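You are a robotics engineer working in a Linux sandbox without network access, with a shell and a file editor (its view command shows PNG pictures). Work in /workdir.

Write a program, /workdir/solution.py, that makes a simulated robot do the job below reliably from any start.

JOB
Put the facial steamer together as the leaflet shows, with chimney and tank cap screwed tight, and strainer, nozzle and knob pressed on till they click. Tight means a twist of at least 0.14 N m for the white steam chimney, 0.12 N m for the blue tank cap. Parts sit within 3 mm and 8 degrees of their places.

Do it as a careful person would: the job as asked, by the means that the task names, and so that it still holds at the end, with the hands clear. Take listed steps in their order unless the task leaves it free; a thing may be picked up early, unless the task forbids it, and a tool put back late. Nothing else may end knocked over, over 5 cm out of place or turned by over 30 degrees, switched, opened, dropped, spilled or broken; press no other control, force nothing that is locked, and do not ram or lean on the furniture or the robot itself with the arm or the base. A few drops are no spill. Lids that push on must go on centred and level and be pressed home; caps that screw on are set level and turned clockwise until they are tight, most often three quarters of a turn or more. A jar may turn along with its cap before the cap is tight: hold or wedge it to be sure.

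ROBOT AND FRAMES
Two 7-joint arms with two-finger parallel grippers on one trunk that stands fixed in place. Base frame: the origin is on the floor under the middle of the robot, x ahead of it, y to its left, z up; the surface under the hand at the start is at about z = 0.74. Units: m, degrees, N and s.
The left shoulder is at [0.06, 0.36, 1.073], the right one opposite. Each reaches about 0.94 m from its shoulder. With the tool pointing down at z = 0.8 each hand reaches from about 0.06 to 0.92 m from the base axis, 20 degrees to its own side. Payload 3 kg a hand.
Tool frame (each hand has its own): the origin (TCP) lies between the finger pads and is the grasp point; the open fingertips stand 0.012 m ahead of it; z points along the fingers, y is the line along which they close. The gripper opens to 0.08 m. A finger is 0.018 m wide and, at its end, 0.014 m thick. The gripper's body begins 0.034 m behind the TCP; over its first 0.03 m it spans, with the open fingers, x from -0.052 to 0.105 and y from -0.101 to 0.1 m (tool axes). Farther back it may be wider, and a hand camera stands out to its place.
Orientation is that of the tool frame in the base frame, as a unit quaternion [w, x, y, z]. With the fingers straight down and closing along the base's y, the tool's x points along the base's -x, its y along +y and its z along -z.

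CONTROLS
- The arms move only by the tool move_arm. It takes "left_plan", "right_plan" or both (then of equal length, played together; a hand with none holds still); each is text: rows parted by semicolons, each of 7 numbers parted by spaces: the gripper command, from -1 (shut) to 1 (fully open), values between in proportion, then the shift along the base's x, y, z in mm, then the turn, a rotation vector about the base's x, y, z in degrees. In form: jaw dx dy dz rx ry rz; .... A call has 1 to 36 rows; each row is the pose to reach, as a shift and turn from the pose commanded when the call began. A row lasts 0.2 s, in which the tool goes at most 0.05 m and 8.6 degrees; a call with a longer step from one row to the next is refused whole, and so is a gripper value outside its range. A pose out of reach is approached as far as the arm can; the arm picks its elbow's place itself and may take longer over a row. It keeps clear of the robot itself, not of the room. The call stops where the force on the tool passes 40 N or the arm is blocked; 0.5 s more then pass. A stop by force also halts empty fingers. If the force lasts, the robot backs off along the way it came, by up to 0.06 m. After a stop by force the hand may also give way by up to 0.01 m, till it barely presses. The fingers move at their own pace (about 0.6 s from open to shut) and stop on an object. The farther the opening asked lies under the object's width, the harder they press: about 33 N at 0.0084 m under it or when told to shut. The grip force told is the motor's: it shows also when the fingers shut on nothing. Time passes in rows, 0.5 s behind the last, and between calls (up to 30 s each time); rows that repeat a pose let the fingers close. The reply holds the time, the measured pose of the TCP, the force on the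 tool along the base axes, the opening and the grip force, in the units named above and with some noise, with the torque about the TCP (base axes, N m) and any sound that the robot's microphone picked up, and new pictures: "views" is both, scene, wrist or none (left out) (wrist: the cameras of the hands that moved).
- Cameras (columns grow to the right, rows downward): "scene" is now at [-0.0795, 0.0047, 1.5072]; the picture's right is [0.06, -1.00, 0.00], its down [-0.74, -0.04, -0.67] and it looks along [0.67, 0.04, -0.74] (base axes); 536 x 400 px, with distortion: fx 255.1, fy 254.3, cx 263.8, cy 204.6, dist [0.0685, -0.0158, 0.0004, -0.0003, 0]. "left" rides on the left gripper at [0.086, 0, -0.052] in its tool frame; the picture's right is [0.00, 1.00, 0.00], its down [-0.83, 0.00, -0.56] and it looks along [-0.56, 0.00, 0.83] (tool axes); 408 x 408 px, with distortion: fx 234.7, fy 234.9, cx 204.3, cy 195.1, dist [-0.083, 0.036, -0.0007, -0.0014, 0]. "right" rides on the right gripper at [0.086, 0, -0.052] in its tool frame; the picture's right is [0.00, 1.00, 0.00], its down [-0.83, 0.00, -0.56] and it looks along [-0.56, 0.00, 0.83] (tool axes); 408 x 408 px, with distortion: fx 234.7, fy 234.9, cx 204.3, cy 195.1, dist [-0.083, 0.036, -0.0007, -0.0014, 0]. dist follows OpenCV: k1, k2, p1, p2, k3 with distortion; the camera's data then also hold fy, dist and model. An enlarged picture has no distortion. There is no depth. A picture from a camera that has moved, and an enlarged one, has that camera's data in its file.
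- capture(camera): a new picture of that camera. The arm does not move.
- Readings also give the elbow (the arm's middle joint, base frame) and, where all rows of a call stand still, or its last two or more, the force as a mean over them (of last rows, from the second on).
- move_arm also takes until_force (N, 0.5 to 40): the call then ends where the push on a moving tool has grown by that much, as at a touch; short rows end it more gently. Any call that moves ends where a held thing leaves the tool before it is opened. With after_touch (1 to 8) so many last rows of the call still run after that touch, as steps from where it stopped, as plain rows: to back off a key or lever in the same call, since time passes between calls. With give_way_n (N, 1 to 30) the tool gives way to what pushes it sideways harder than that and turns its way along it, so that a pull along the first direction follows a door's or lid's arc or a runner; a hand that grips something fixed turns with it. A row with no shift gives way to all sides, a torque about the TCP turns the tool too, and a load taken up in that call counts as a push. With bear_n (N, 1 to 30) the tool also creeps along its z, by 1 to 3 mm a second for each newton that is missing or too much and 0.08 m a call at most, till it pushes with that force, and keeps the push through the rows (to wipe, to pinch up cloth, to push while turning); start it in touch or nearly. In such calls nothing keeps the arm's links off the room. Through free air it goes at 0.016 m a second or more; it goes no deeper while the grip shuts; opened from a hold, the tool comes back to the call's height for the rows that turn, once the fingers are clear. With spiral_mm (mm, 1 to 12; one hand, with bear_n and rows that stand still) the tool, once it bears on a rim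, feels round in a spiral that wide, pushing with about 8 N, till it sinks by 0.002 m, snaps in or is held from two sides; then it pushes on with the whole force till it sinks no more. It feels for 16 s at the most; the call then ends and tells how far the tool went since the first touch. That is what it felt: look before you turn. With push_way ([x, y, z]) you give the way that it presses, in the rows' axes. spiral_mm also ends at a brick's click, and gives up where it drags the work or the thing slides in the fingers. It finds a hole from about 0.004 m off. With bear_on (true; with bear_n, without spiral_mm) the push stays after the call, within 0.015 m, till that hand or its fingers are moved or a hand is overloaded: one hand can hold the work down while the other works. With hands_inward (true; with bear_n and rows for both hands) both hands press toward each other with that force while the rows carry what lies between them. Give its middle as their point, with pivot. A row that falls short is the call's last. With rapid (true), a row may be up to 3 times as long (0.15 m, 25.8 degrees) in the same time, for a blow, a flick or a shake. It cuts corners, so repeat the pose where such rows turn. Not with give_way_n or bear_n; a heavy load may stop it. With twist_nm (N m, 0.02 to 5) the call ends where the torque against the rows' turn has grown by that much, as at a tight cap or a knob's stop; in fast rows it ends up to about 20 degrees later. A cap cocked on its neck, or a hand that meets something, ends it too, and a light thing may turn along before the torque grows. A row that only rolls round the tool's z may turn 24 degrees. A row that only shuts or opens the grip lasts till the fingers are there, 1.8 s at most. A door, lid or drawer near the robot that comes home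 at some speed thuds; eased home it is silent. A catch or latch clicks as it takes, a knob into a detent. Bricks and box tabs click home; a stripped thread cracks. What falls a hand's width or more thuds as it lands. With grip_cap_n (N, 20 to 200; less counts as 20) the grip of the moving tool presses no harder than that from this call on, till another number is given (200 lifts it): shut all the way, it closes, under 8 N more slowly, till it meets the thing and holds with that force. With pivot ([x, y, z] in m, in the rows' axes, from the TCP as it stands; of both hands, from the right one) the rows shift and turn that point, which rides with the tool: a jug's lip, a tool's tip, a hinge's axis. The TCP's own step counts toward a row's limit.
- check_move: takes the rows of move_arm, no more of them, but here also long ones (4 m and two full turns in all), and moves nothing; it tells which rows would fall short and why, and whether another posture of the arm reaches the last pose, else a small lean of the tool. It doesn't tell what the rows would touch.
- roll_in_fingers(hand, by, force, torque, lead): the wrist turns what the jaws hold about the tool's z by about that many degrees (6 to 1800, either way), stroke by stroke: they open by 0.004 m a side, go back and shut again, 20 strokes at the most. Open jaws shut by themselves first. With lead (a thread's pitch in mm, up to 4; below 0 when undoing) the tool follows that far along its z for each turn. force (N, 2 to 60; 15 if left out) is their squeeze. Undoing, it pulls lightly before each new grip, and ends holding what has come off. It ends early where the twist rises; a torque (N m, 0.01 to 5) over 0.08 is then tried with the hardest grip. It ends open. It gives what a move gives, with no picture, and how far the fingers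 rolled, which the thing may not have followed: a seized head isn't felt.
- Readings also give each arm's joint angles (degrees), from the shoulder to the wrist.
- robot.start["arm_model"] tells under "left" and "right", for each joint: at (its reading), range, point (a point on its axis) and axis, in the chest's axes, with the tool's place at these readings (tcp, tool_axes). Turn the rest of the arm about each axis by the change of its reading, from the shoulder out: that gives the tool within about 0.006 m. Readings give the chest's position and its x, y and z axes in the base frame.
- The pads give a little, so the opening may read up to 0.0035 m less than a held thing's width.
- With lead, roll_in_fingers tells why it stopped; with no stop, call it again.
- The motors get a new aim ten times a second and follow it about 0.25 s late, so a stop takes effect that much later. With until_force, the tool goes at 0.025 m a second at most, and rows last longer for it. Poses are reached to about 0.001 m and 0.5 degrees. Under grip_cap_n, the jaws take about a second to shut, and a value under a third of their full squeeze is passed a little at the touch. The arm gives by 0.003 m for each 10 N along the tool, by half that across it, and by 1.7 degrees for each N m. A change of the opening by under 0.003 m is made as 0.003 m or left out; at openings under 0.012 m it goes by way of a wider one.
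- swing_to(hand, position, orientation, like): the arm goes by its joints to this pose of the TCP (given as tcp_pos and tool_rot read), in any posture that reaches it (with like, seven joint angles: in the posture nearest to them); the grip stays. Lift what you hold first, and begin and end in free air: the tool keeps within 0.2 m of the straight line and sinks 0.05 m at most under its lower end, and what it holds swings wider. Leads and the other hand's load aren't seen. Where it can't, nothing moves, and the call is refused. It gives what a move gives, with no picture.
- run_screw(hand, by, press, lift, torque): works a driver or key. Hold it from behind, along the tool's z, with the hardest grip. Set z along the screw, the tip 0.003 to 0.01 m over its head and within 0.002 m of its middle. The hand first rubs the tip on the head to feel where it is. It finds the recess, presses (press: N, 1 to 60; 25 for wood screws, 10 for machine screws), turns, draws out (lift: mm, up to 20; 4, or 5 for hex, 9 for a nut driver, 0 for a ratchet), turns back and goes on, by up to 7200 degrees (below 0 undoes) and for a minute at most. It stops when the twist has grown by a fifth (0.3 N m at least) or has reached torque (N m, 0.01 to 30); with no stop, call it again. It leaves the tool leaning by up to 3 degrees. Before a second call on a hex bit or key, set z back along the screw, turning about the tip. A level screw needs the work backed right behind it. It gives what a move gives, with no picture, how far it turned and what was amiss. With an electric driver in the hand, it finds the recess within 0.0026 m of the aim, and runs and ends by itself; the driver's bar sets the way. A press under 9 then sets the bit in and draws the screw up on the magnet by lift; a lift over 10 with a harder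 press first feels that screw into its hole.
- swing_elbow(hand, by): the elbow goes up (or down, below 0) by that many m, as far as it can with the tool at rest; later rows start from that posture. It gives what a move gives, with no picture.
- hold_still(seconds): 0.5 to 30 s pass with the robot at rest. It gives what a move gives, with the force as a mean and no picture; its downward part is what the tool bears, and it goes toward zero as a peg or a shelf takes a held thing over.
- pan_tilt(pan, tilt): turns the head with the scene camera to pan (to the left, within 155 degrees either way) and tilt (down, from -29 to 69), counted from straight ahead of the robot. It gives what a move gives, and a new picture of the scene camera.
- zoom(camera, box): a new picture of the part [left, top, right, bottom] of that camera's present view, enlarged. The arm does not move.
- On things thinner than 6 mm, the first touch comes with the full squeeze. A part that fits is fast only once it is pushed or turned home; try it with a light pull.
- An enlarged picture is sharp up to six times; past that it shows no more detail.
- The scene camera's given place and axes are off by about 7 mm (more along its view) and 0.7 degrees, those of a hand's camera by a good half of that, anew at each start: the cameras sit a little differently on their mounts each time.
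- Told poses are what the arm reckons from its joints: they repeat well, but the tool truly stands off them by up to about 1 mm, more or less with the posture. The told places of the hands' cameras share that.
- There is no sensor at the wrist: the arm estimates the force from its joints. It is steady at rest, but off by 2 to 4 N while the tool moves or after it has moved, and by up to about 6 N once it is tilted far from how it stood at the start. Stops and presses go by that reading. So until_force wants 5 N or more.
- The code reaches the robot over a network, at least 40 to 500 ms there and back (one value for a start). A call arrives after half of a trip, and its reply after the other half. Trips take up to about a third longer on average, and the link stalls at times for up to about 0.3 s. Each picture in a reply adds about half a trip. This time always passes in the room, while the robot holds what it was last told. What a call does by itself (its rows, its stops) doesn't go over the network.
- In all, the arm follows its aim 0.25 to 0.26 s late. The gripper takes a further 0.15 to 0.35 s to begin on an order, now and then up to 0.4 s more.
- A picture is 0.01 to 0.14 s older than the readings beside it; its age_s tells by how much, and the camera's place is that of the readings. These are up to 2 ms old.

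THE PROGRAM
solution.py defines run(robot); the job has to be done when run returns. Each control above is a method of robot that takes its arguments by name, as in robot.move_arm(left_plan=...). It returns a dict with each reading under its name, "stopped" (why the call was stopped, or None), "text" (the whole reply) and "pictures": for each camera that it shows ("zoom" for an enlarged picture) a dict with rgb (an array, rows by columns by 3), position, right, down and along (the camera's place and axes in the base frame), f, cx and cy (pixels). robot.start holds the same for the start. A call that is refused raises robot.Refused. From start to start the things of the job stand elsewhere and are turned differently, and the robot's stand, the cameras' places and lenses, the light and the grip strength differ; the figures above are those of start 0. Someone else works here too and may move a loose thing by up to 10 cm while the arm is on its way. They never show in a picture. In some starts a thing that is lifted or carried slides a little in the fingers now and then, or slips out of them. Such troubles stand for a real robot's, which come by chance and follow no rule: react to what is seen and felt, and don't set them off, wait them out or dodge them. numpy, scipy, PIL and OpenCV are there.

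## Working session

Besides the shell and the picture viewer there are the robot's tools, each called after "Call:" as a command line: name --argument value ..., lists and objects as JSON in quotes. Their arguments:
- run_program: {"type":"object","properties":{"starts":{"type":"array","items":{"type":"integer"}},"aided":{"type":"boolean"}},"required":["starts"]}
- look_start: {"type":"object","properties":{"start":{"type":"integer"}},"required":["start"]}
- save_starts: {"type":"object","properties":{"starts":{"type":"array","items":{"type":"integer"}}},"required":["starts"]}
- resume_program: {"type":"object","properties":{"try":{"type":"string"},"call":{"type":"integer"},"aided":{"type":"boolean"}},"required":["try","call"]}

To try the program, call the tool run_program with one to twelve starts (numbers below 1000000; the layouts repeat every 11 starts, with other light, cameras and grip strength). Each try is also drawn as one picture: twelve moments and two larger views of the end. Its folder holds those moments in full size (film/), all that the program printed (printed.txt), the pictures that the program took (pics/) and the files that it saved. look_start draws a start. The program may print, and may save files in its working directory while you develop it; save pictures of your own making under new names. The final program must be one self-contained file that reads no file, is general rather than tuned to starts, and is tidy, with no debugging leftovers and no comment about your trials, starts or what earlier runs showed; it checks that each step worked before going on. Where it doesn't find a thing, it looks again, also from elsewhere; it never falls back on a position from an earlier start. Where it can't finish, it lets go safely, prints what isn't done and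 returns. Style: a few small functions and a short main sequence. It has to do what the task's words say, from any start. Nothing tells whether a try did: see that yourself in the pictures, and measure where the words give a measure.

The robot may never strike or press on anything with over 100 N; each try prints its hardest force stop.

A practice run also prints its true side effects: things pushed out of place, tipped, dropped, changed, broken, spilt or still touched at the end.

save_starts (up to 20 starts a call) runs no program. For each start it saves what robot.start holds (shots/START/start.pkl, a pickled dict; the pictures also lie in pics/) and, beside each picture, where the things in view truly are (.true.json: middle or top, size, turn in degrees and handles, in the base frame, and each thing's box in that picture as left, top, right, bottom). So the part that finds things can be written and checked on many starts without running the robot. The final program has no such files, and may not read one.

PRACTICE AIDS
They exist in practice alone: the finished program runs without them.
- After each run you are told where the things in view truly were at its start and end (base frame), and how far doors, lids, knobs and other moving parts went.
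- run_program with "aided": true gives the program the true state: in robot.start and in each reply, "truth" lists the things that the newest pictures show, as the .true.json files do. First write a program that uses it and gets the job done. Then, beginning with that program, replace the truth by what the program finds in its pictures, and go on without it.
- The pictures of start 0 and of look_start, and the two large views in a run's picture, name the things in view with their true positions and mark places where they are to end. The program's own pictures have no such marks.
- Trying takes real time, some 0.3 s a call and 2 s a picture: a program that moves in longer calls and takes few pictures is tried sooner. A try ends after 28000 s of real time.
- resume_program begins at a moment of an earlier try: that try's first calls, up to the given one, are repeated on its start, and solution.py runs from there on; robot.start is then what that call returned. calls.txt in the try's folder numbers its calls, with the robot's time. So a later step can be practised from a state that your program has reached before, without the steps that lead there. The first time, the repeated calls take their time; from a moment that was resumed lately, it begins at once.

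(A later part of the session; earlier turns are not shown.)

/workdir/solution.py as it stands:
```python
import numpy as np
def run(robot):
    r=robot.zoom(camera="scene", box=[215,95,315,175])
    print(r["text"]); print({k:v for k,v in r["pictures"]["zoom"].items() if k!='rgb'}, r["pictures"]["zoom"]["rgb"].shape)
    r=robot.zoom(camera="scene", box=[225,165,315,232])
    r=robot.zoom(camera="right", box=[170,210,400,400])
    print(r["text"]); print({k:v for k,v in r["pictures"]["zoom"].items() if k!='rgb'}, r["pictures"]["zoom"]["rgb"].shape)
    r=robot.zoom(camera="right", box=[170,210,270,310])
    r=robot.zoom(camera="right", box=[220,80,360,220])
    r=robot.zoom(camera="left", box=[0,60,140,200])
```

View /workdir/pics/all_scene.png

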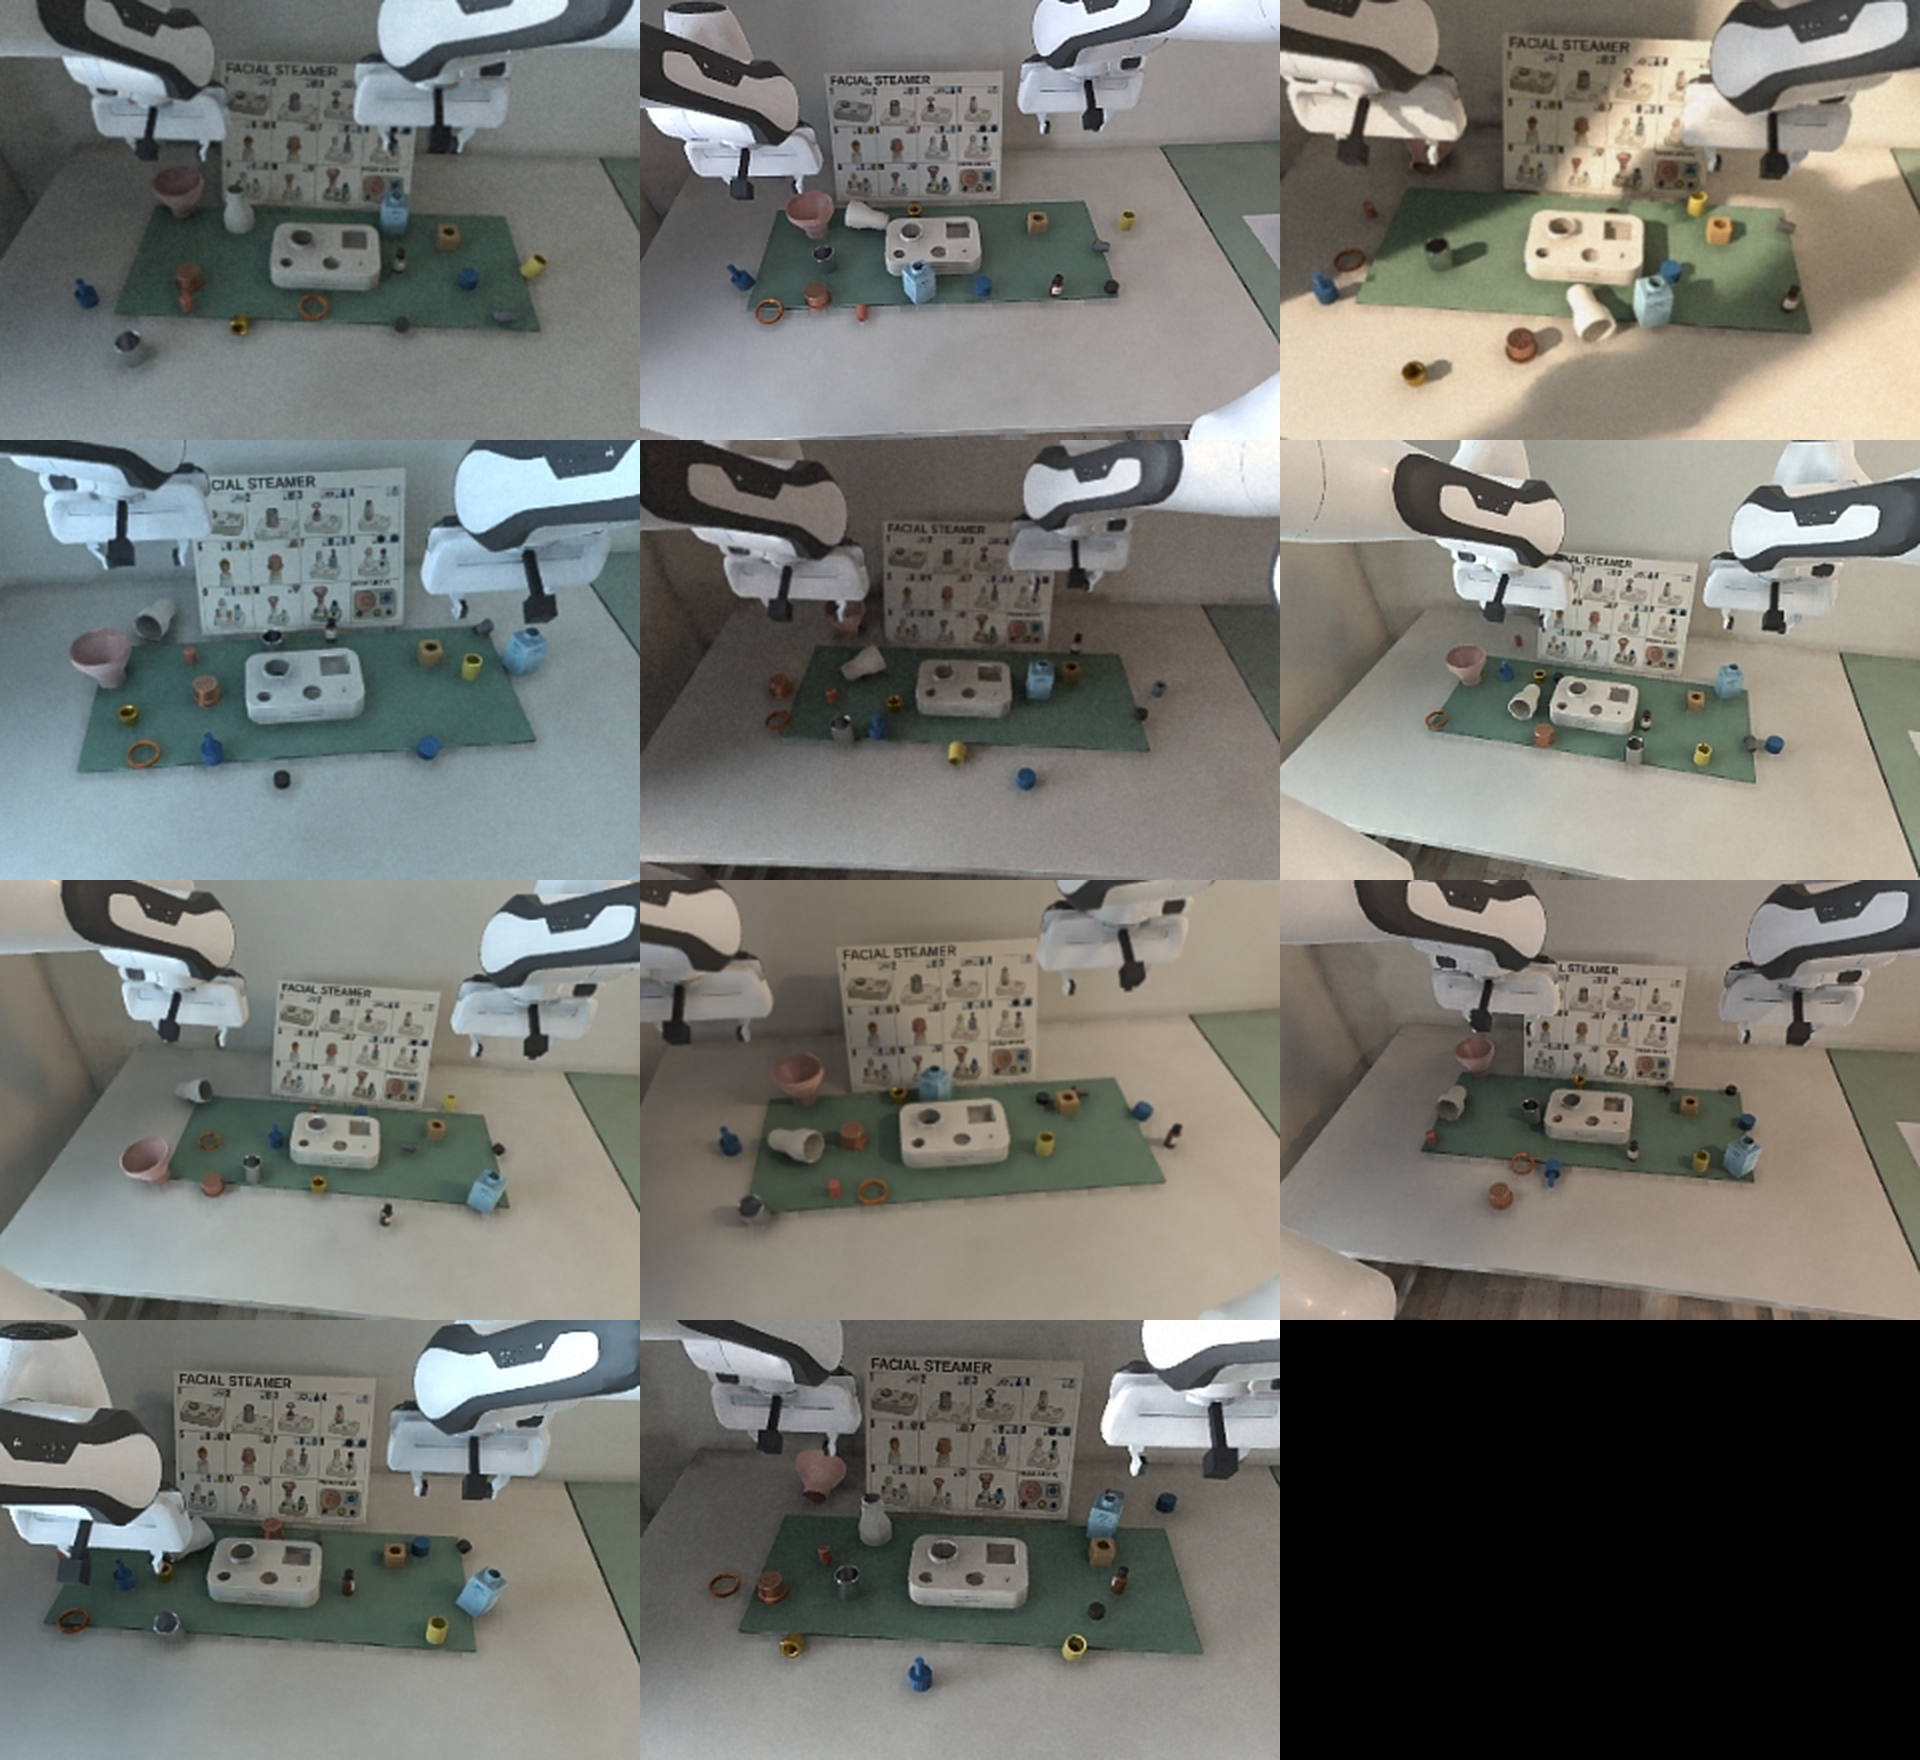

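```bash
cd /workdir; ls -R runs/002_start0; cat runs/002_start0/calls.txt; python3 - <<'E'
import json
for i in range(11):
    th={}
    for c in ('scene','left','right'):
        for t in json.load(open(f'shots/{i}/pics/000_{c}.true.json'))['things']: th[t['name']]=t
    print('---',i,len(th))
    for n in sorted(th):
        t=th[n]; print(f"{n:22s}",t['centre'],'yaw',t['yaw'],'tilt',t['tilt'],t['foot_top_z'], {k:v for k,v in t.items() if k not in('name','centre','yaw','tilt','foot_top_z','box','size')} or '')
E
```

```text
runs/002_start0:
calls.txt
film
film.png
pics
printed.txt
solution.py

runs/002_start0/film:
00_0s.png
01_0s.png
02_0s.png
03_0s.png
04_0s.png
05_0s.png
06_1s.png
07_1s.png
08_1s.png
09_1s.png
10_1s.png
11_1s.png

runs/002_start0/pics:
000_left.json
000_left.png
000_right.json
000_right.png
000_scene.json
000_scene.png
001_zoom.json
001_zoom.png
002_zoom.json
002_zoom.png
003_zoom.json
003_zoom.png
004_zoom.json
004_zoom.png
005_zoom.json
005_zoom.png
006_zoom.json
006_zoom.png
1 0.1 s zoom
2 0.3 s zoom
3 0.6 s zoom
4 0.8 s zoom
5 1.0 s zoom
6 1.2 s zoom
--- 0 16
black steam knob       [0.485, -0.133, 0.754] yaw 170.0 tilt 28 [0.739, 0.769] 
blue scale filter      [0.52, 0.454, 0.771] yaw -17.0 tilt 0 [0.74, 0.802] 
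blue tank cap          [0.595, -0.266, 0.761] yaw -115.0 tilt 0 [0.748, 0.775] 
blue water tank        [0.751, -0.131, 0.792] yaw 0.0 tilt 0 [0.748, 0.837] 
flared face hood       [0.784, 0.331, 0.789] yaw -170.0 tilt 0 [0.748, 0.83] 
gold aroma basket      [0.471, 0.16, 0.756] yaw -103.0 tilt 79 [0.73, 0.783] 
grey tank strainer     [0.512, -0.316, 0.761] yaw 157.0 tilt 84 [0.742, 0.779] 
orange seal ring       [0.519, 0.029, 0.752] yaw -22.0 tilt 0 [0.748, 0.756] 
pink steam nozzle      [0.569, 0.272, 0.766] yaw -157.0 tilt 0 [0.748, 0.784] 
red aroma stone        [0.506, 0.262, 0.765] yaw 18.0 tilt 0 [0.748, 0.782] 
rose oil vial          [0.624, -0.135, 0.776] yaw -61.0 tilt 0 [0.748, 0.804] 
steamer base           [0.637, 0.01, 0.776] yaw -90.0 tilt 0 [0.748, 0.805] 
steamer board          [0.647, 0.01, 0.761] yaw -90.0 tilt 0 [0.74, 0.782] 
steel boiler cup       [0.403, 0.334, 0.764] yaw 167.0 tilt 0 [0.74, 0.789] 
white steam chimney    [0.747, 0.2, 0.795] yaw -90.0 tilt 0 [0.748, 0.843] 
yellow measuring cup   [0.635, -0.396, 0.764] yaw 11.0 tilt 19 [0.739, 0.789] 
--- 1 16
black steam knob       [0.51, -0.365, 0.756] yaw 151.0 tilt 0 [0.748, 0.765] 
blue scale filter      [0.561, 0.422, 0.774] yaw -132.0 tilt 15 [0.738, 0.811] 
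blue tank cap          [0.52, -0.094, 0.761] yaw -5.0 tilt 0 [0.748, 0.775] 
blue water tank        [0.517, 0.04, 0.792] yaw -148.0 tilt 0 [0.748, 0.837] 
flared face hood       [0.718, 0.288, 0.789] yaw -70.0 tilt 0 [0.748, 0.83] 
gold aroma basket      [0.76, 0.054, 0.761] yaw 120.0 tilt 0 [0.748, 0.775] 
grey tank strainer     [0.628, -0.373, 0.76] yaw -102.0 tilt 81 [0.744, 0.776] 
orange seal ring       [0.483, 0.35, 0.75] yaw 66.0 tilt 13 [0.738, 0.762] 
pink steam nozzle      [0.507, 0.253, 0.766] yaw 29.0 tilt 0 [0.748, 0.784] 
red aroma stone        [0.47, 0.16, 0.75] yaw -85.0 tilt 90 [0.736, 0.764] 
rose oil vial          [0.504, -0.245, 0.776] yaw -46.0 tilt 0 [0.748, 0.804] 
steamer base           [0.637, 0.01, 0.776] yaw -90.0 tilt 0 [0.748, 0.805] 
steamer board          [0.647, 0.01, 0.761] yaw -90.0 tilt 0 [0.74, 0.782] 
steel boiler cup       [0.6, 0.248, 0.772] yaw -163.0 tilt 0 [0.748, 0.797] 
white steam chimney    [0.732, 0.163, 0.775] yaw -135.0 tilt 100 [0.733, 0.817] 
yellow measuring cup   [0.708, -0.453, 0.76] yaw 71.0 tilt 0 [0.74, 0.78] 
--- 2 16
black steam knob       [0.742, 0.015, 0.756] yaw 76.0 tilt 0 [0.748, 0.765] 
blue scale filter      [0.502, 0.499, 0.771] yaw -95.0 tilt 0 [0.74, 0.802] 
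blue tank cap          [0.595, -0.097, 0.761] yaw -41.0 tilt 0 [0.748, 0.775] 
blue water tank        [0.504, -0.063, 0.792] yaw 17.0 tilt 0 [0.748, 0.837] 
flared face hood       [0.885, 0.426, 0.778] yaw 151.0 tilt 69 [0.706, 0.85] 
gold aroma basket      [0.354, 0.301, 0.753] yaw 20.0 tilt 0 [0.74, 0.767] 
grey tank strainer     [0.734, -0.32, 0.76] yaw -110.0 tilt 82 [0.745, 0.776] 
orange seal ring       [0.589, 0.494, 0.744] yaw 115.0 tilt 0 [0.74, 0.748] 
pink steam nozzle      [0.419, 0.146, 0.758] yaw 30.0 tilt 0 [0.74, 0.776] 
red aroma stone        [0.713, 0.495, 0.757] yaw -49.0 tilt 0 [0.74, 0.774] 
rose oil vial          [0.539, -0.295, 0.776] yaw -55.0 tilt 0 [0.748, 0.804] 
steamer base           [0.637, 0.06, 0.776] yaw -90.0 tilt 0 [0.748, 0.805] 
steamer board          [0.647, 0.06, 0.761] yaw -90.0 tilt 0 [0.74, 0.782] 
steel boiler cup       [0.591, 0.323, 0.772] yaw -17.0 tilt 0 [0.748, 0.797] 
white steam chimney    [0.488, 0.045, 0.77] yaw 27.0 tilt 92 [0.738, 0.803] 
yellow measuring cup   [0.778, -0.152, 0.768] yaw -81.0 tilt 0 [0.748, 0.788] 
--- 3 16
black steam knob       [0.445, 0.011, 0.748] yaw -59.0 tilt 0 [0.74, 0.757] 
blue scale filter      [0.499, 0.124, 0.779] yaw 96.0 tilt 0 [0.748, 0.81] 
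blue tank cap          [0.482, -0.238, 0.759] yaw -59.0 tilt 20 [0.738, 0.78] 
blue water tank        [0.678, -0.463, 0.784] yaw -162.0 tilt 0 [0.74, 0.829] 
flared face hood       [0.707, 0.324, 0.789] yaw -145.0 tilt 0 [0.748, 0.83] 
gold aroma basket      [0.595, 0.274, 0.761] yaw -113.0 tilt 0 [0.748, 0.775] 
grey tank strainer     [0.777, -0.414, 0.761] yaw 56.0 tilt 84 [0.743, 0.778] 
orange seal ring       [0.515, 0.241, 0.752] yaw -13.0 tilt 0 [0.748, 0.756] 
pink steam nozzle      [0.644, 0.14, 0.766] yaw 139.0 tilt 0 [0.748, 0.784] 
red aroma stone        [0.74, 0.175, 0.765] yaw -159.0 tilt 0 [0.748, 0.782] 
rose oil vial          [0.781, -0.105, 0.776] yaw -100.0 tilt 0 [0.748, 0.804] 
steamer base           [0.637, -0.04, 0.776] yaw -90.0 tilt 0 [0.748, 0.805] 
steamer board          [0.647, -0.04, 0.761] yaw -90.0 tilt 0 [0.74, 0.782] 
steel boiler cup       [0.749, 0.014, 0.772] yaw -4.0 tilt 0 [0.748, 0.797] 
white steam chimney    [0.867, 0.249, 0.767] yaw 33.0 tilt 100 [0.723, 0.811] 
yellow measuring cup   [0.658, -0.357, 0.768] yaw -139.0 tilt 0 [0.748, 0.788] 
--- 4 16
black steam knob       [0.635, -0.379, 0.756] yaw 63.0 tilt 0 [0.748, 0.765] 
blue scale filter      [0.556, 0.19, 0.779] yaw -50.0 tilt 0 [0.748, 0.81] 
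blue tank cap          [0.451, -0.119, 0.753] yaw -148.0 tilt 0 [0.74, 0.767] 
blue water tank        [0.702, -0.162, 0.792] yaw 179.0 tilt 0 [0.748, 0.837] 
flared face hood       [0.918, 0.327, 0.781] yaw -54.0 tilt 0 [0.74, 0.822] 
gold aroma basket      [0.632, 0.165, 0.761] yaw 115.0 tilt 0 [0.748, 0.775] 
grey tank strainer     [0.713, -0.436, 0.757] yaw -129.0 tilt 0 [0.74, 0.774] 
orange seal ring       [0.586, 0.416, 0.749] yaw 117.0 tilt 11 [0.738, 0.76] 
pink steam nozzle      [0.686, 0.44, 0.758] yaw -109.0 tilt 0 [0.74, 0.776] 
red aroma stone        [0.652, 0.311, 0.765] yaw -140.0 tilt 0 [0.748, 0.782] 
rose oil vial          [0.851, -0.267, 0.776] yaw -134.0 tilt 0 [0.748, 0.804] 
steamer base           [0.687, 0.01, 0.776] yaw -90.0 tilt 0 [0.748, 0.805] 
steamer board          [0.697, 0.01, 0.761] yaw -90.0 tilt 0 [0.74, 0.782] 
steel boiler cup       [0.543, 0.261, 0.772] yaw -99.0 tilt 0 [0.748, 0.797] 
white steam chimney    [0.748, 0.257, 0.775] yaw 123.0 tilt 100 [0.736, 0.814] 
yellow measuring cup   [0.504, 0.02, 0.756] yaw 86.0 tilt 90 [0.737, 0.775] 
--- 5 16
black steam knob       [0.787, 0.282, 0.756] yaw 106.0 tilt 0 [0.748, 0.765] 
blue scale filter      [0.763, 0.423, 0.779] yaw 71.0 tilt 0 [0.748, 0.81] 
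blue tank cap          [0.656, -0.276, 0.753] yaw -66.0 tilt 0 [0.74, 0.767] 
blue water tank        [0.826, -0.171, 0.792] yaw 107.0 tilt 0 [0.748, 0.837] 
flared face hood       [0.736, 0.519, 0.789] yaw 85.0 tilt 0 [0.748, 0.83] 
gold aroma basket      [0.772, 0.331, 0.761] yaw 177.0 tilt 0 [0.748, 0.775] 
grey tank strainer     [0.64, -0.221, 0.76] yaw -171.0 tilt 84 [0.745, 0.776] 
orange seal ring       [0.571, 0.539, 0.752] yaw 160.0 tilt 0 [0.748, 0.756] 
pink steam nozzle      [0.564, 0.259, 0.766] yaw 161.0 tilt 0 [0.748, 0.784] 
red aroma stone        [0.929, 0.446, 0.757] yaw -32.0 tilt 0 [0.74, 0.774] 
rose oil vial          [0.652, 0.025, 0.776] yaw -60.0 tilt 0 [0.748, 0.804] 
steamer base           [0.687, 0.16, 0.776] yaw -90.0 tilt 0 [0.748, 0.805] 
steamer board          [0.697, 0.16, 0.761] yaw -90.0 tilt 0 [0.74, 0.782] 
steel boiler cup       [0.553, 0.041, 0.772] yaw 11.0 tilt 0 [0.748, 0.797] 
white steam chimney    [0.666, 0.332, 0.775] yaw -2.0 tilt 100 [0.736, 0.814] 
yellow measuring cup   [0.578, -0.111, 0.768] yaw -113.0 tilt 0 [0.748, 0.788] 
--- 6 15
black steam knob       [0.715, -0.388, 0.754] yaw 127.0 tilt 26 [0.738, 0.77] 
blue scale filter      [0.677, 0.156, 0.779] yaw -78.0 tilt 0 [0.748, 0.81] 
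blue tank cap          [0.795, -0.05, 0.761] yaw 35.0 tilt 0 [0.748, 0.775] 
blue water tank        [0.547, -0.32, 0.792] yaw 145.0 tilt 0 [0.748, 0.837] 
flared face hood       [0.541, 0.414, 0.785] yaw -46.0 tilt 11 [0.733, 0.837] 
gold aroma basket      [0.544, 0.04, 0.761] yaw 124.0 tilt 0 [0.748, 0.775] 
grey tank strainer     [0.694, -0.17, 0.761] yaw -2.0 tilt 84 [0.742, 0.779] 
orange seal ring       [0.666, 0.321, 0.752] yaw -175.0 tilt 0 [0.748, 0.756] 
pink steam nozzle      [0.521, 0.275, 0.762] yaw 100.0 tilt 11 [0.739, 0.786] 
red aroma stone        [0.788, 0.075, 0.765] yaw -13.0 tilt 0 [0.748, 0.782] 
rose oil vial          [0.475, -0.11, 0.768] yaw -7.0 tilt 0 [0.74, 0.796] 
steamer base           [0.687, 0.01, 0.776] yaw -90.0 tilt 0 [0.748, 0.805] 
steel boiler cup       [0.568, 0.192, 0.772] yaw -23.0 tilt 0 [0.748, 0.797] 
white steam chimney    [0.834, 0.412, 0.772] yaw 74.0 tilt 108 [0.727, 0.816] 
yellow measuring cup   [0.87, -0.286, 0.763] yaw 120.0 tilt 17 [0.738, 0.789] 
--- 7 16
black steam knob       [0.735, -0.296, 0.756] yaw 159.0 tilt 0 [0.748, 0.765] 
blue scale filter      [0.658, 0.352, 0.771] yaw 29.0 tilt 0 [0.74, 0.802] 
blue tank cap          [0.672, -0.494, 0.758] yaw 80.0 tilt 16 [0.739, 0.777] 
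blue water tank        [0.76, -0.063, 0.792] yaw -39.0 tilt 0 [0.748, 0.837] 
flared face hood       [0.795, 0.222, 0.789] yaw 113.0 tilt 0 [0.748, 0.83] 
gold aroma basket      [0.766, 0.016, 0.761] yaw 14.0 tilt 0 [0.748, 0.775] 
grey tank strainer     [0.746, -0.382, 0.761] yaw -28.0 tilt 84 [0.742, 0.779] 
orange seal ring       [0.514, 0.073, 0.752] yaw -29.0 tilt 0 [0.748, 0.756] 
pink steam nozzle      [0.651, 0.112, 0.766] yaw -34.0 tilt 0 [0.748, 0.784] 
red aroma stone        [0.519, 0.141, 0.765] yaw -79.0 tilt 0 [0.748, 0.782] 
rose oil vial          [0.587, -0.524, 0.768] yaw -31.0 tilt 0 [0.74, 0.796] 
steamer base           [0.637, -0.09, 0.776] yaw -90.0 tilt 0 [0.748, 0.805] 
steamer board          [0.647, -0.09, 0.761] yaw -90.0 tilt 0 [0.74, 0.782] 
steel boiler cup       [0.48, 0.276, 0.77] yaw 10.0 tilt 19 [0.738, 0.801] 
white steam chimney    [0.634, 0.224, 0.775] yaw 126.0 tilt 100 [0.728, 0.823] 
yellow measuring cup   [0.59, -0.266, 0.768] yaw -55.0 tilt 0 [0.748, 0.788] 
--- 8 16
black steam knob       [0.843, -0.254, 0.756] yaw 20.0 tilt 0 [0.748, 0.765] 
blue scale filter      [0.498, 0.171, 0.758] yaw 96.0 tilt 90 [0.736, 0.779] 
blue tank cap          [0.717, -0.278, 0.761] yaw 101.0 tilt 0 [0.748, 0.775] 
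blue water tank        [0.579, -0.245, 0.792] yaw -50.0 tilt 0 [0.748, 0.837] 
flared face hood       [0.851, 0.447, 0.789] yaw 102.0 tilt 0 [0.748, 0.83] 
gold aroma basket      [0.822, 0.155, 0.761] yaw -168.0 tilt 0 [0.748, 0.775] 
grey tank strainer     [0.833, -0.087, 0.76] yaw -17.0 tilt 84 [0.745, 0.776] 
orange seal ring       [0.529, 0.247, 0.749] yaw -97.0 tilt 12 [0.739, 0.759] 
pink steam nozzle      [0.429, 0.272, 0.758] yaw -106.0 tilt 0 [0.74, 0.776] 
red aroma stone        [0.57, 0.478, 0.765] yaw 90.0 tilt 0 [0.748, 0.782] 
rose oil vial          [0.576, -0.007, 0.776] yaw -136.0 tilt 0 [0.748, 0.804] 
steamer base           [0.687, 0.11, 0.776] yaw -90.0 tilt 0 [0.748, 0.805] 
steamer board          [0.697, 0.11, 0.761] yaw -90.0 tilt 0 [0.74, 0.782] 
steel boiler cup       [0.68, 0.257, 0.772] yaw -23.0 tilt 0 [0.748, 0.797] 
white steam chimney    [0.697, 0.464, 0.775] yaw 4.0 tilt 100 [0.736, 0.814] 
yellow measuring cup   [0.569, -0.159, 0.768] yaw 66.0 tilt 0 [0.748, 0.788] 
--- 9 16
black steam knob       [0.812, -0.236, 0.755] yaw 171.0 tilt 32 [0.739, 0.77] 
blue scale filter      [0.648, 0.43, 0.779] yaw -70.0 tilt 0 [0.748, 0.81] 
blue tank cap          [0.795, -0.145, 0.761] yaw -15.0 tilt 0 [0.748, 0.775] 
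blue water tank        [0.65, -0.245, 0.79] yaw 46.0 tilt 12 [0.739, 0.841] 
flared face hood       [0.817, 0.502, 0.789] yaw 61.0 tilt 0 [0.748, 0.83] 
gold aroma basket      [0.672, 0.36, 0.761] yaw -113.0 tilt 0 [0.748, 0.775] 
grey tank strainer     [0.796, 0.078, 0.761] yaw 51.0 tilt 84 [0.743, 0.778] 
orange seal ring       [0.546, 0.493, 0.752] yaw -91.0 tilt 0 [0.748, 0.756] 
pink steam nozzle      [0.816, 0.167, 0.766] yaw -94.0 tilt 0 [0.748, 0.784] 
red aroma stone        [0.705, 0.572, 0.757] yaw -111.0 tilt 0 [0.74, 0.774] 
rose oil vial          [0.664, 0.0, 0.776] yaw 36.0 tilt 0 [0.748, 0.804] 
steamer base           [0.687, 0.16, 0.776] yaw -90.0 tilt 0 [0.748, 0.805] 
steamer board          [0.697, 0.16, 0.761] yaw -90.0 tilt 0 [0.74, 0.782] 
steel boiler cup       [0.53, 0.309, 0.77] yaw -169.0 tilt 19 [0.738, 0.801] 
white steam chimney    [0.755, 0.334, 0.775] yaw 104.0 tilt 100 [0.733, 0.817] 
yellow measuring cup   [0.565, -0.159, 0.768] yaw 121.0 tilt 0 [0.748, 0.788] 
--- 10 16
black steam knob       [0.564, -0.215, 0.756] yaw -167.0 tilt 0 [0.748, 0.765] 
blue scale filter      [0.409, 0.078, 0.771] yaw -125.0 tilt 0 [0.74, 0.802] 
blue tank cap          [0.876, -0.394, 0.753] yaw -142.0 tilt 0 [0.74, 0.767] 
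blue water tank        [0.779, -0.249, 0.792] yaw -20.0 tilt 0 [0.748, 0.837] 
flared face hood       [0.88, 0.341, 0.779] yaw -154.0 tilt 68 [0.708, 0.85] 
gold aroma basket      [0.462, 0.296, 0.756] yaw 108.0 tilt 79 [0.73, 0.783] 
grey tank strainer     [0.895, -0.291, 0.753] yaw 13.0 tilt 84 [0.733, 0.772] 
orange seal ring       [0.598, 0.458, 0.744] yaw 49.0 tilt 0 [0.74, 0.748] 
pink steam nozzle      [0.58, 0.361, 0.766] yaw -162.0 tilt 0 [0.748, 0.784] 
red aroma stone        [0.668, 0.284, 0.765] yaw -153.0 tilt 0 [0.748, 0.782] 
rose oil vial          [0.623, -0.26, 0.776] yaw 105.0 tilt 0 [0.748, 0.804] 
steamer base           [0.637, 0.01, 0.776] yaw -90.0 tilt 0 [0.748, 0.805] 
steamer board          [0.647, 0.01, 0.761] yaw -90.0 tilt 0 [0.74, 0.782] 
steel boiler cup       [0.59, 0.223, 0.772] yaw 115.0 tilt 0 [0.748, 0.797] 
white steam chimney    [0.747, 0.2, 0.795] yaw -90.0 tilt 0 [0.748, 0.843] 
yellow measuring cup   [0.476, -0.168, 0.764] yaw -176.0 tilt 19 [0.739, 0.788] 
```

```bash
cd /workdir; cat > mont.py <<'E'
import sys
from PIL import Image, ImageDraw
def mont(files,out,cols=3,scale=1.0,label=True):
    ims=[Image.open(f).convert('RGB') for f in files]
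    ims=[im.resize((int(im.width*scale),int(im.height*scale)),Image.LANCZOS) for im in ims]
    w=max(i.width for i in ims);h=max(i.height for i in ims)
    rows=(len(ims)+cols-1)//cols
    W=Image.new('RGB',(w*cols,h*rows))
    d=ImageDraw.Draw(W)
    for i,im in enumerate(ims):
        W.paste(im,((i%cols)*w,(i//cols)*h))
        if label: d.text(((i%cols)*w+3,(i//cols)*h+3),files[i].split('/')[-1][:-4],fill=(255,255,0))
    W.save(out)
if __name__=='__main__':
    mont(sys.argv[4:],sys.argv[1],int(sys.argv[2]),float(sys.argv[3]))
E
python3 mont.py pics/m.png 3 1.2 runs/002_start0/pics/00[1-6]_zoom.png
```

```text
(no output)
```

View /workdir/pics/m.png

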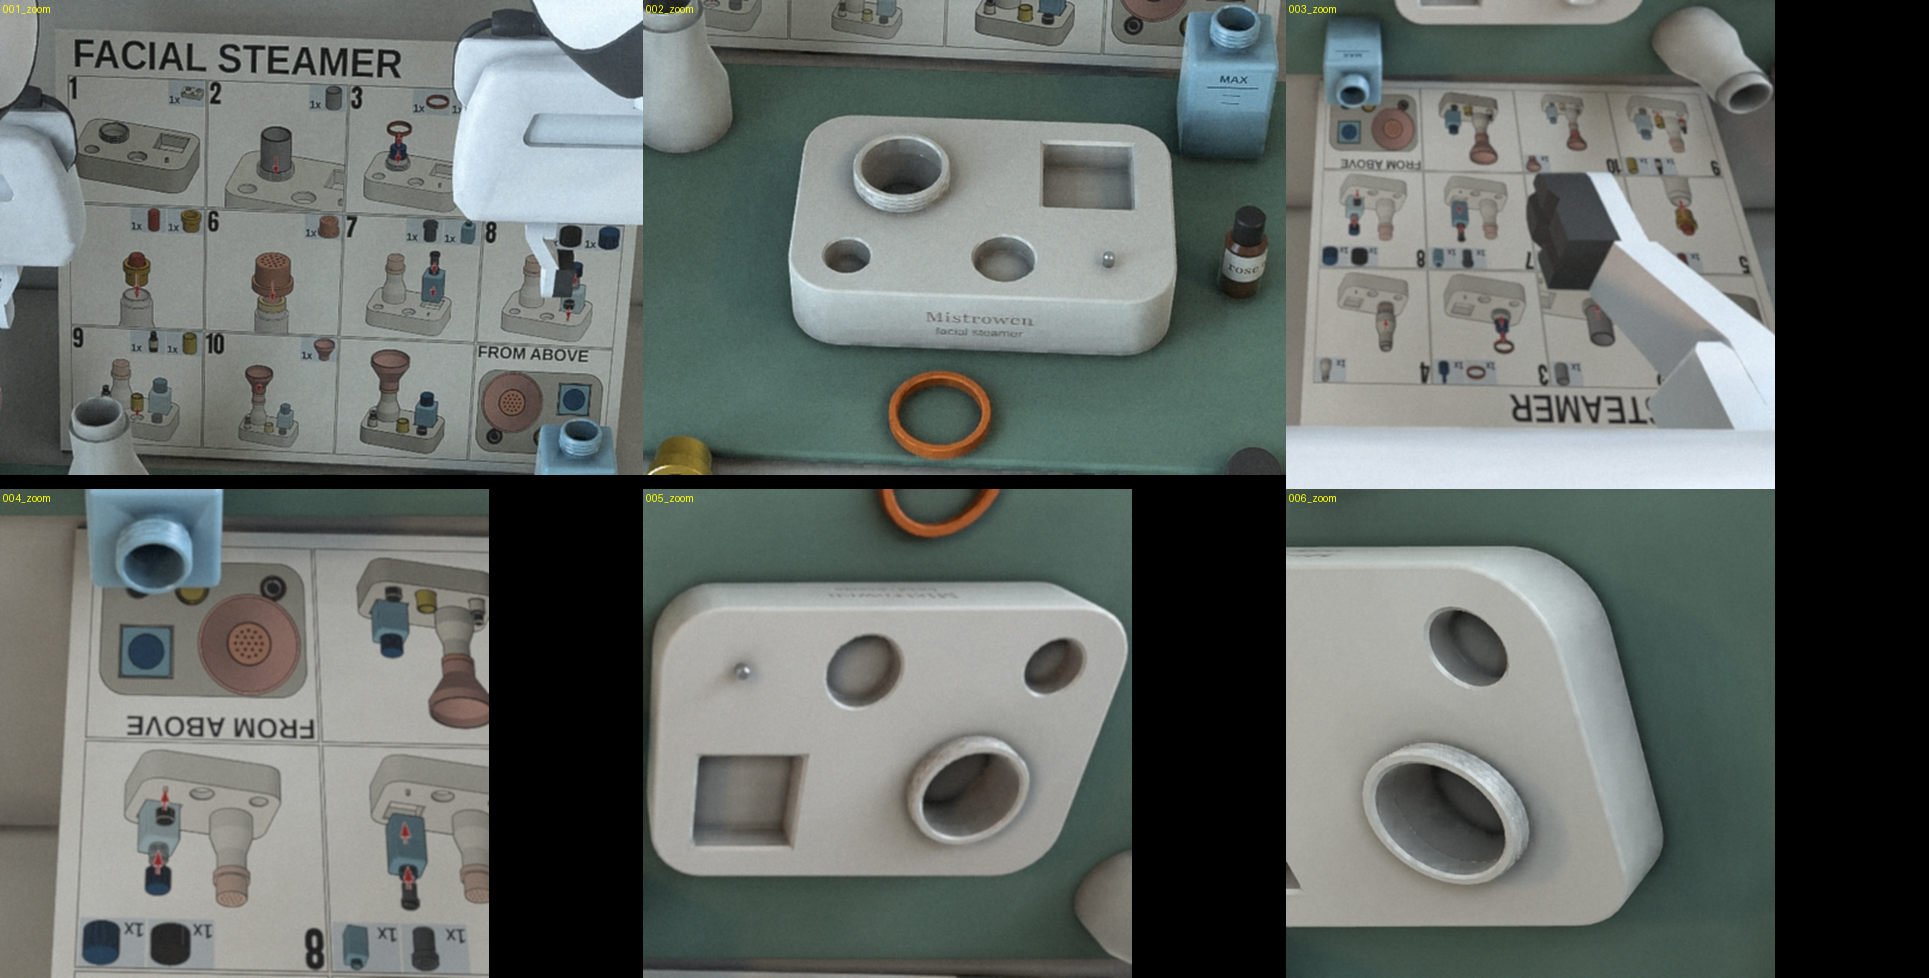

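```bash
cd /workdir; cat > lib0.py <<'E'
import numpy as np, cv2, pickle
from scipy.spatial.transform import Rotation as Rot
DOWN=np.diag([-1.,1,-1])
def rz(d): return Rot.from_euler('z',d,degrees=True).as_matrix()
def ry(d): return Rot.from_euler('y',d,degrees=True).as_matrix()
def rx(d): return Rot.from_euler('x',d,degrees=True).as_matrix()
def q2R(q): return Rot.from_quat([q[1],q[2],q[3],q[0]]).as_matrix()
class Arm:
    def __init__(s,robot,side):
        s.r=robot;s.side=side;st=robot.start
        s.p=np.array(st[side+'_tcp_pos']);s.R=q2R(st[side+'_tool_rot']);s.jaw=1.;s.last=st
    def go(s,p=None,R=None,jaw=None,step=.045,turn=8.,hold=0,**kw):
        p=s.p if p is None else np.array(p,float);R=s.R if R is None else R
        if jaw is not None: s.jaw=jaw
        while True:
            d=p-s.p;w=Rot.from_matrix(R@s.R.T).as_rotvec(degrees=True)
            n=max(1,int(np.ceil(max(np.linalg.norm(d)/step,np.linalg.norm(w)/turn))))
            k=min(n,36-hold)
            fr=[(i+1)/n for i in range(k)]+[k/n]*hold
            rows=';'.join('%.4f '%s.jaw+' '.join('%.3f'%v for v in (*(d*f*1000),*(w*f))) for f in fr)
            r=s.r.move_arm(**{s.side+'_plan':rows},**kw);s.last=r
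            if r['stopped']:
                print('STOP',r['stopped']);s.sync();return r
            s.p=s.p+d*k/n;s.R=Rot.from_rotvec(w*k/n,degrees=True).as_matrix()@s.R
            if k==n: return r
    def sync(s):
        s.p=np.array(s.last[s.side+'_tcp_pos']);s.R=q2R(s.last[s.side+'_tool_rot'])
CAMP=np.array([.086,0,-.052]);CAMA=np.array([-.5622,0,.827])
def view_pose(target,dist,R):
    return np.array(target)-R@(CAMP+CAMA*dist)
E
cat lib0.py > solution.py; cat >> solution.py <<'E'
def run(robot):
    L=Arm(robot,'left');Rr=Arm(robot,'right')
    r=L.go([.5,.45,1.08]);print(r['text'])
    r=Rr.go([.6,-.02,1.08],ry(-25)@DOWN,views='both');print(r['text'])
    for b in ([100,100,300,300],):
        robot.zoom(camera='right',box=b)
    Rr.go([.5,-.45,1.08],DOWN)
    for x in (220,250,280):
        for y in (100,125,150):
            pass
    robot.zoom(camera='scene',box=[215,95,315,175])
E
```

```text
(no output)
```

Call:
run_program --starts '[0]'

```text
start 0: the program ran to its end; ended at 8 s after 5 calls; force stops 0; side effects: none; picture: runs/003_start0/film.png
truly, at the start (base frame, m): steel boiler cup middle [0.403, 0.334, 0.764], turned 167.0 degrees; blue scale filter middle [0.52, 0.454, 0.771], turned -17.0 degrees; orange seal ring middle [0.519, 0.029, 0.752], turned -22.0 degrees; gold aroma basket middle [0.471, 0.16, 0.756], turned -103.0 degrees; red aroma stone middle [0.506, 0.262, 0.765], turned 18.0 degrees; flared face hood middle [0.784, 0.331, 0.789], turned -170.0 degrees; blue water tank middle [0.751, -0.131, 0.792], turned 0.0 degrees; yellow measuring cup middle [0.635, -0.396, 0.764], turned 11.0 degrees; rose oil vial middle [0.624, -0.135, 0.776], turned -61.0 degrees; white steam chimney middle [0.747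, 0.2, 0.795], turned -90.0 degrees; pink steam nozzle middle [0.569, 0.272, 0.766], turned -157.0 degrees; grey tank strainer middle [0.512, -0.316, 0.761], turned 157.0 degrees; blue tank cap middle [0.595, -0.266, 0.761], turned -115.0 degrees; black steam knob middle [0.485, -0.133, 0.754], turned 170.0 degrees; steamer base middle [0.637, 0.01, 0.776], turned -90.0 degrees; steamer board middle [0.647, 0.01, 0.761], turned -90.0 degrees
truly, at the end (base frame, m): steel boiler cup middle [0.403, 0.334, 0.764], turned 167.0 degrees; blue scale filter middle [0.52, 0.454, 0.771], turned -17.0 degrees; orange seal ring middle [0.519, 0.029, 0.752], turned -22.0 degrees; gold aroma basket middle [0.471, 0.16, 0.756], turned -103.0 degrees; red aroma stone middle [0.506, 0.262, 0.765], turned 18.0 degrees; flared face hood middle [0.784, 0.331, 0.789], turned -170.0 degrees; blue water tank middle [0.751, -0.131, 0.792], turned 0.0 degrees; yellow measuring cup middle [0.635, -0.396, 0.764], turned 11.0 degrees; rose oil vial middle [0.624, -0.135, 0.776], turned -61.0 degrees; white steam chimney middle [0.747, 0.2, 0.795], turned -90.0 degrees; pink steam nozzle middle [0.569, 0.272, 0.766], turned -157.0 degrees; grey tank strainer middle [0.512, -0.316, 0.761], turned 157.0 degrees; blue tank cap middle [0.595, -0.266, 0.761], turned -115.0 degrees; black steam knob middle [0.485, -0.133, 0.754], turned 170.0 degrees
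time_s: 1.8
left_tcp_pos: [0.4998, 0.4505, 1.0797]
left_tool_rot: [0.001, 0.0, 1.0, -0.002]
left_force: [2.7, -2.6, -0.6]
left_wrist_torque: [0.26, 0.36, -0.04]
left_width: 0.08
left_grip_force: 0.0
left_joint angles: [-5.0, -17.5, -6.3, 136.1, -1.9, 61.2, -10.0]
left_elbow: [0.0431, 0.3679, 1.3989]
right_tcp_pos: [0.565, -0.1255, 1.085]
right_tool_rot: [0.0, 0.001, 1.0, 0.0]
right_force: [1.1, 0.4, -0.4]
right_wrist_torque: [-0.1, 0.09, 0.0]
right_width: 0.08
right_grip_force: 0.0
right_joint angles: [20.9, 1.0, 4.0, 115.2, -0.1, 63.8, 25.1]
right_elbow: [0.14, -0.323, 1.388]
left joints allow a turn about the tool's z of: [240.0, -130.0]
chest position: [-0.0, -0.0002, 1.0731]
chest axes: [[1.0, 0.0, -0.0001], [0.0, 1.0, 0.0001], [0.0001, -0.0001, 1.0]]
head pan, tilt: [3.2, 47.7]
time_s: 4.1
left_tcp_pos: [0.5, 0.4501, 1.0799]
left_tool_rot: [0.0, -0.001, 1.0, 0.0]
left_force: [0.9, -1.5, -2.4]
left_wrist_torque: [0.08, 0.22, 0.04]
left_width: 0.08
left_grip_force: 0.1
left_joint angles: [-5.0, -17.4, -6.2, 136.0, -2.1, 61.3, -9.8]
left_elbow: [0.0431, 0.3669, 1.399]
right_tcp_pos: [0.6006, -0.021, 1.08]
right_tool_rot: [0.216, 0.0, 0.976, -0.001]
right_force: [0.1, 2.1, -0.9]
right_wrist_torque: [-0.11, -0.12, -0.22]
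right_width: 0.08
right_grip_force: 0.0
right_joint angles: [26.9, 6.3, 7.5, 115.9, -23.4, 39.3, 50.0]
right_elbow: [0.159, -0.2981, 1.3778]
right joints allow a turn about the tool's z of: [70.0, -260.0]
chest position: [-0.0001, -0.0001, 1.0731]
chest axes: [[1.0, 0.0, 0.0], [0.0, 1.0, 0.0], [0.0, 0.0, 1.0]]
head pan, tilt: [3.2, 47.7]
```

```bash
cd /workdir; ls runs/003_start0/pics; python3 mont.py pics/m.png 2 1.5 runs/003_start0/pics/00[1-6]_*.png
```

```text
000_left.json
000_left.png
000_right.json
000_right.png
000_scene.json
000_scene.png
002_right.json
002_right.png
002_scene.json
002_scene.png
003_zoom.json
003_zoom.png
005_zoom.json
005_zoom.png
```

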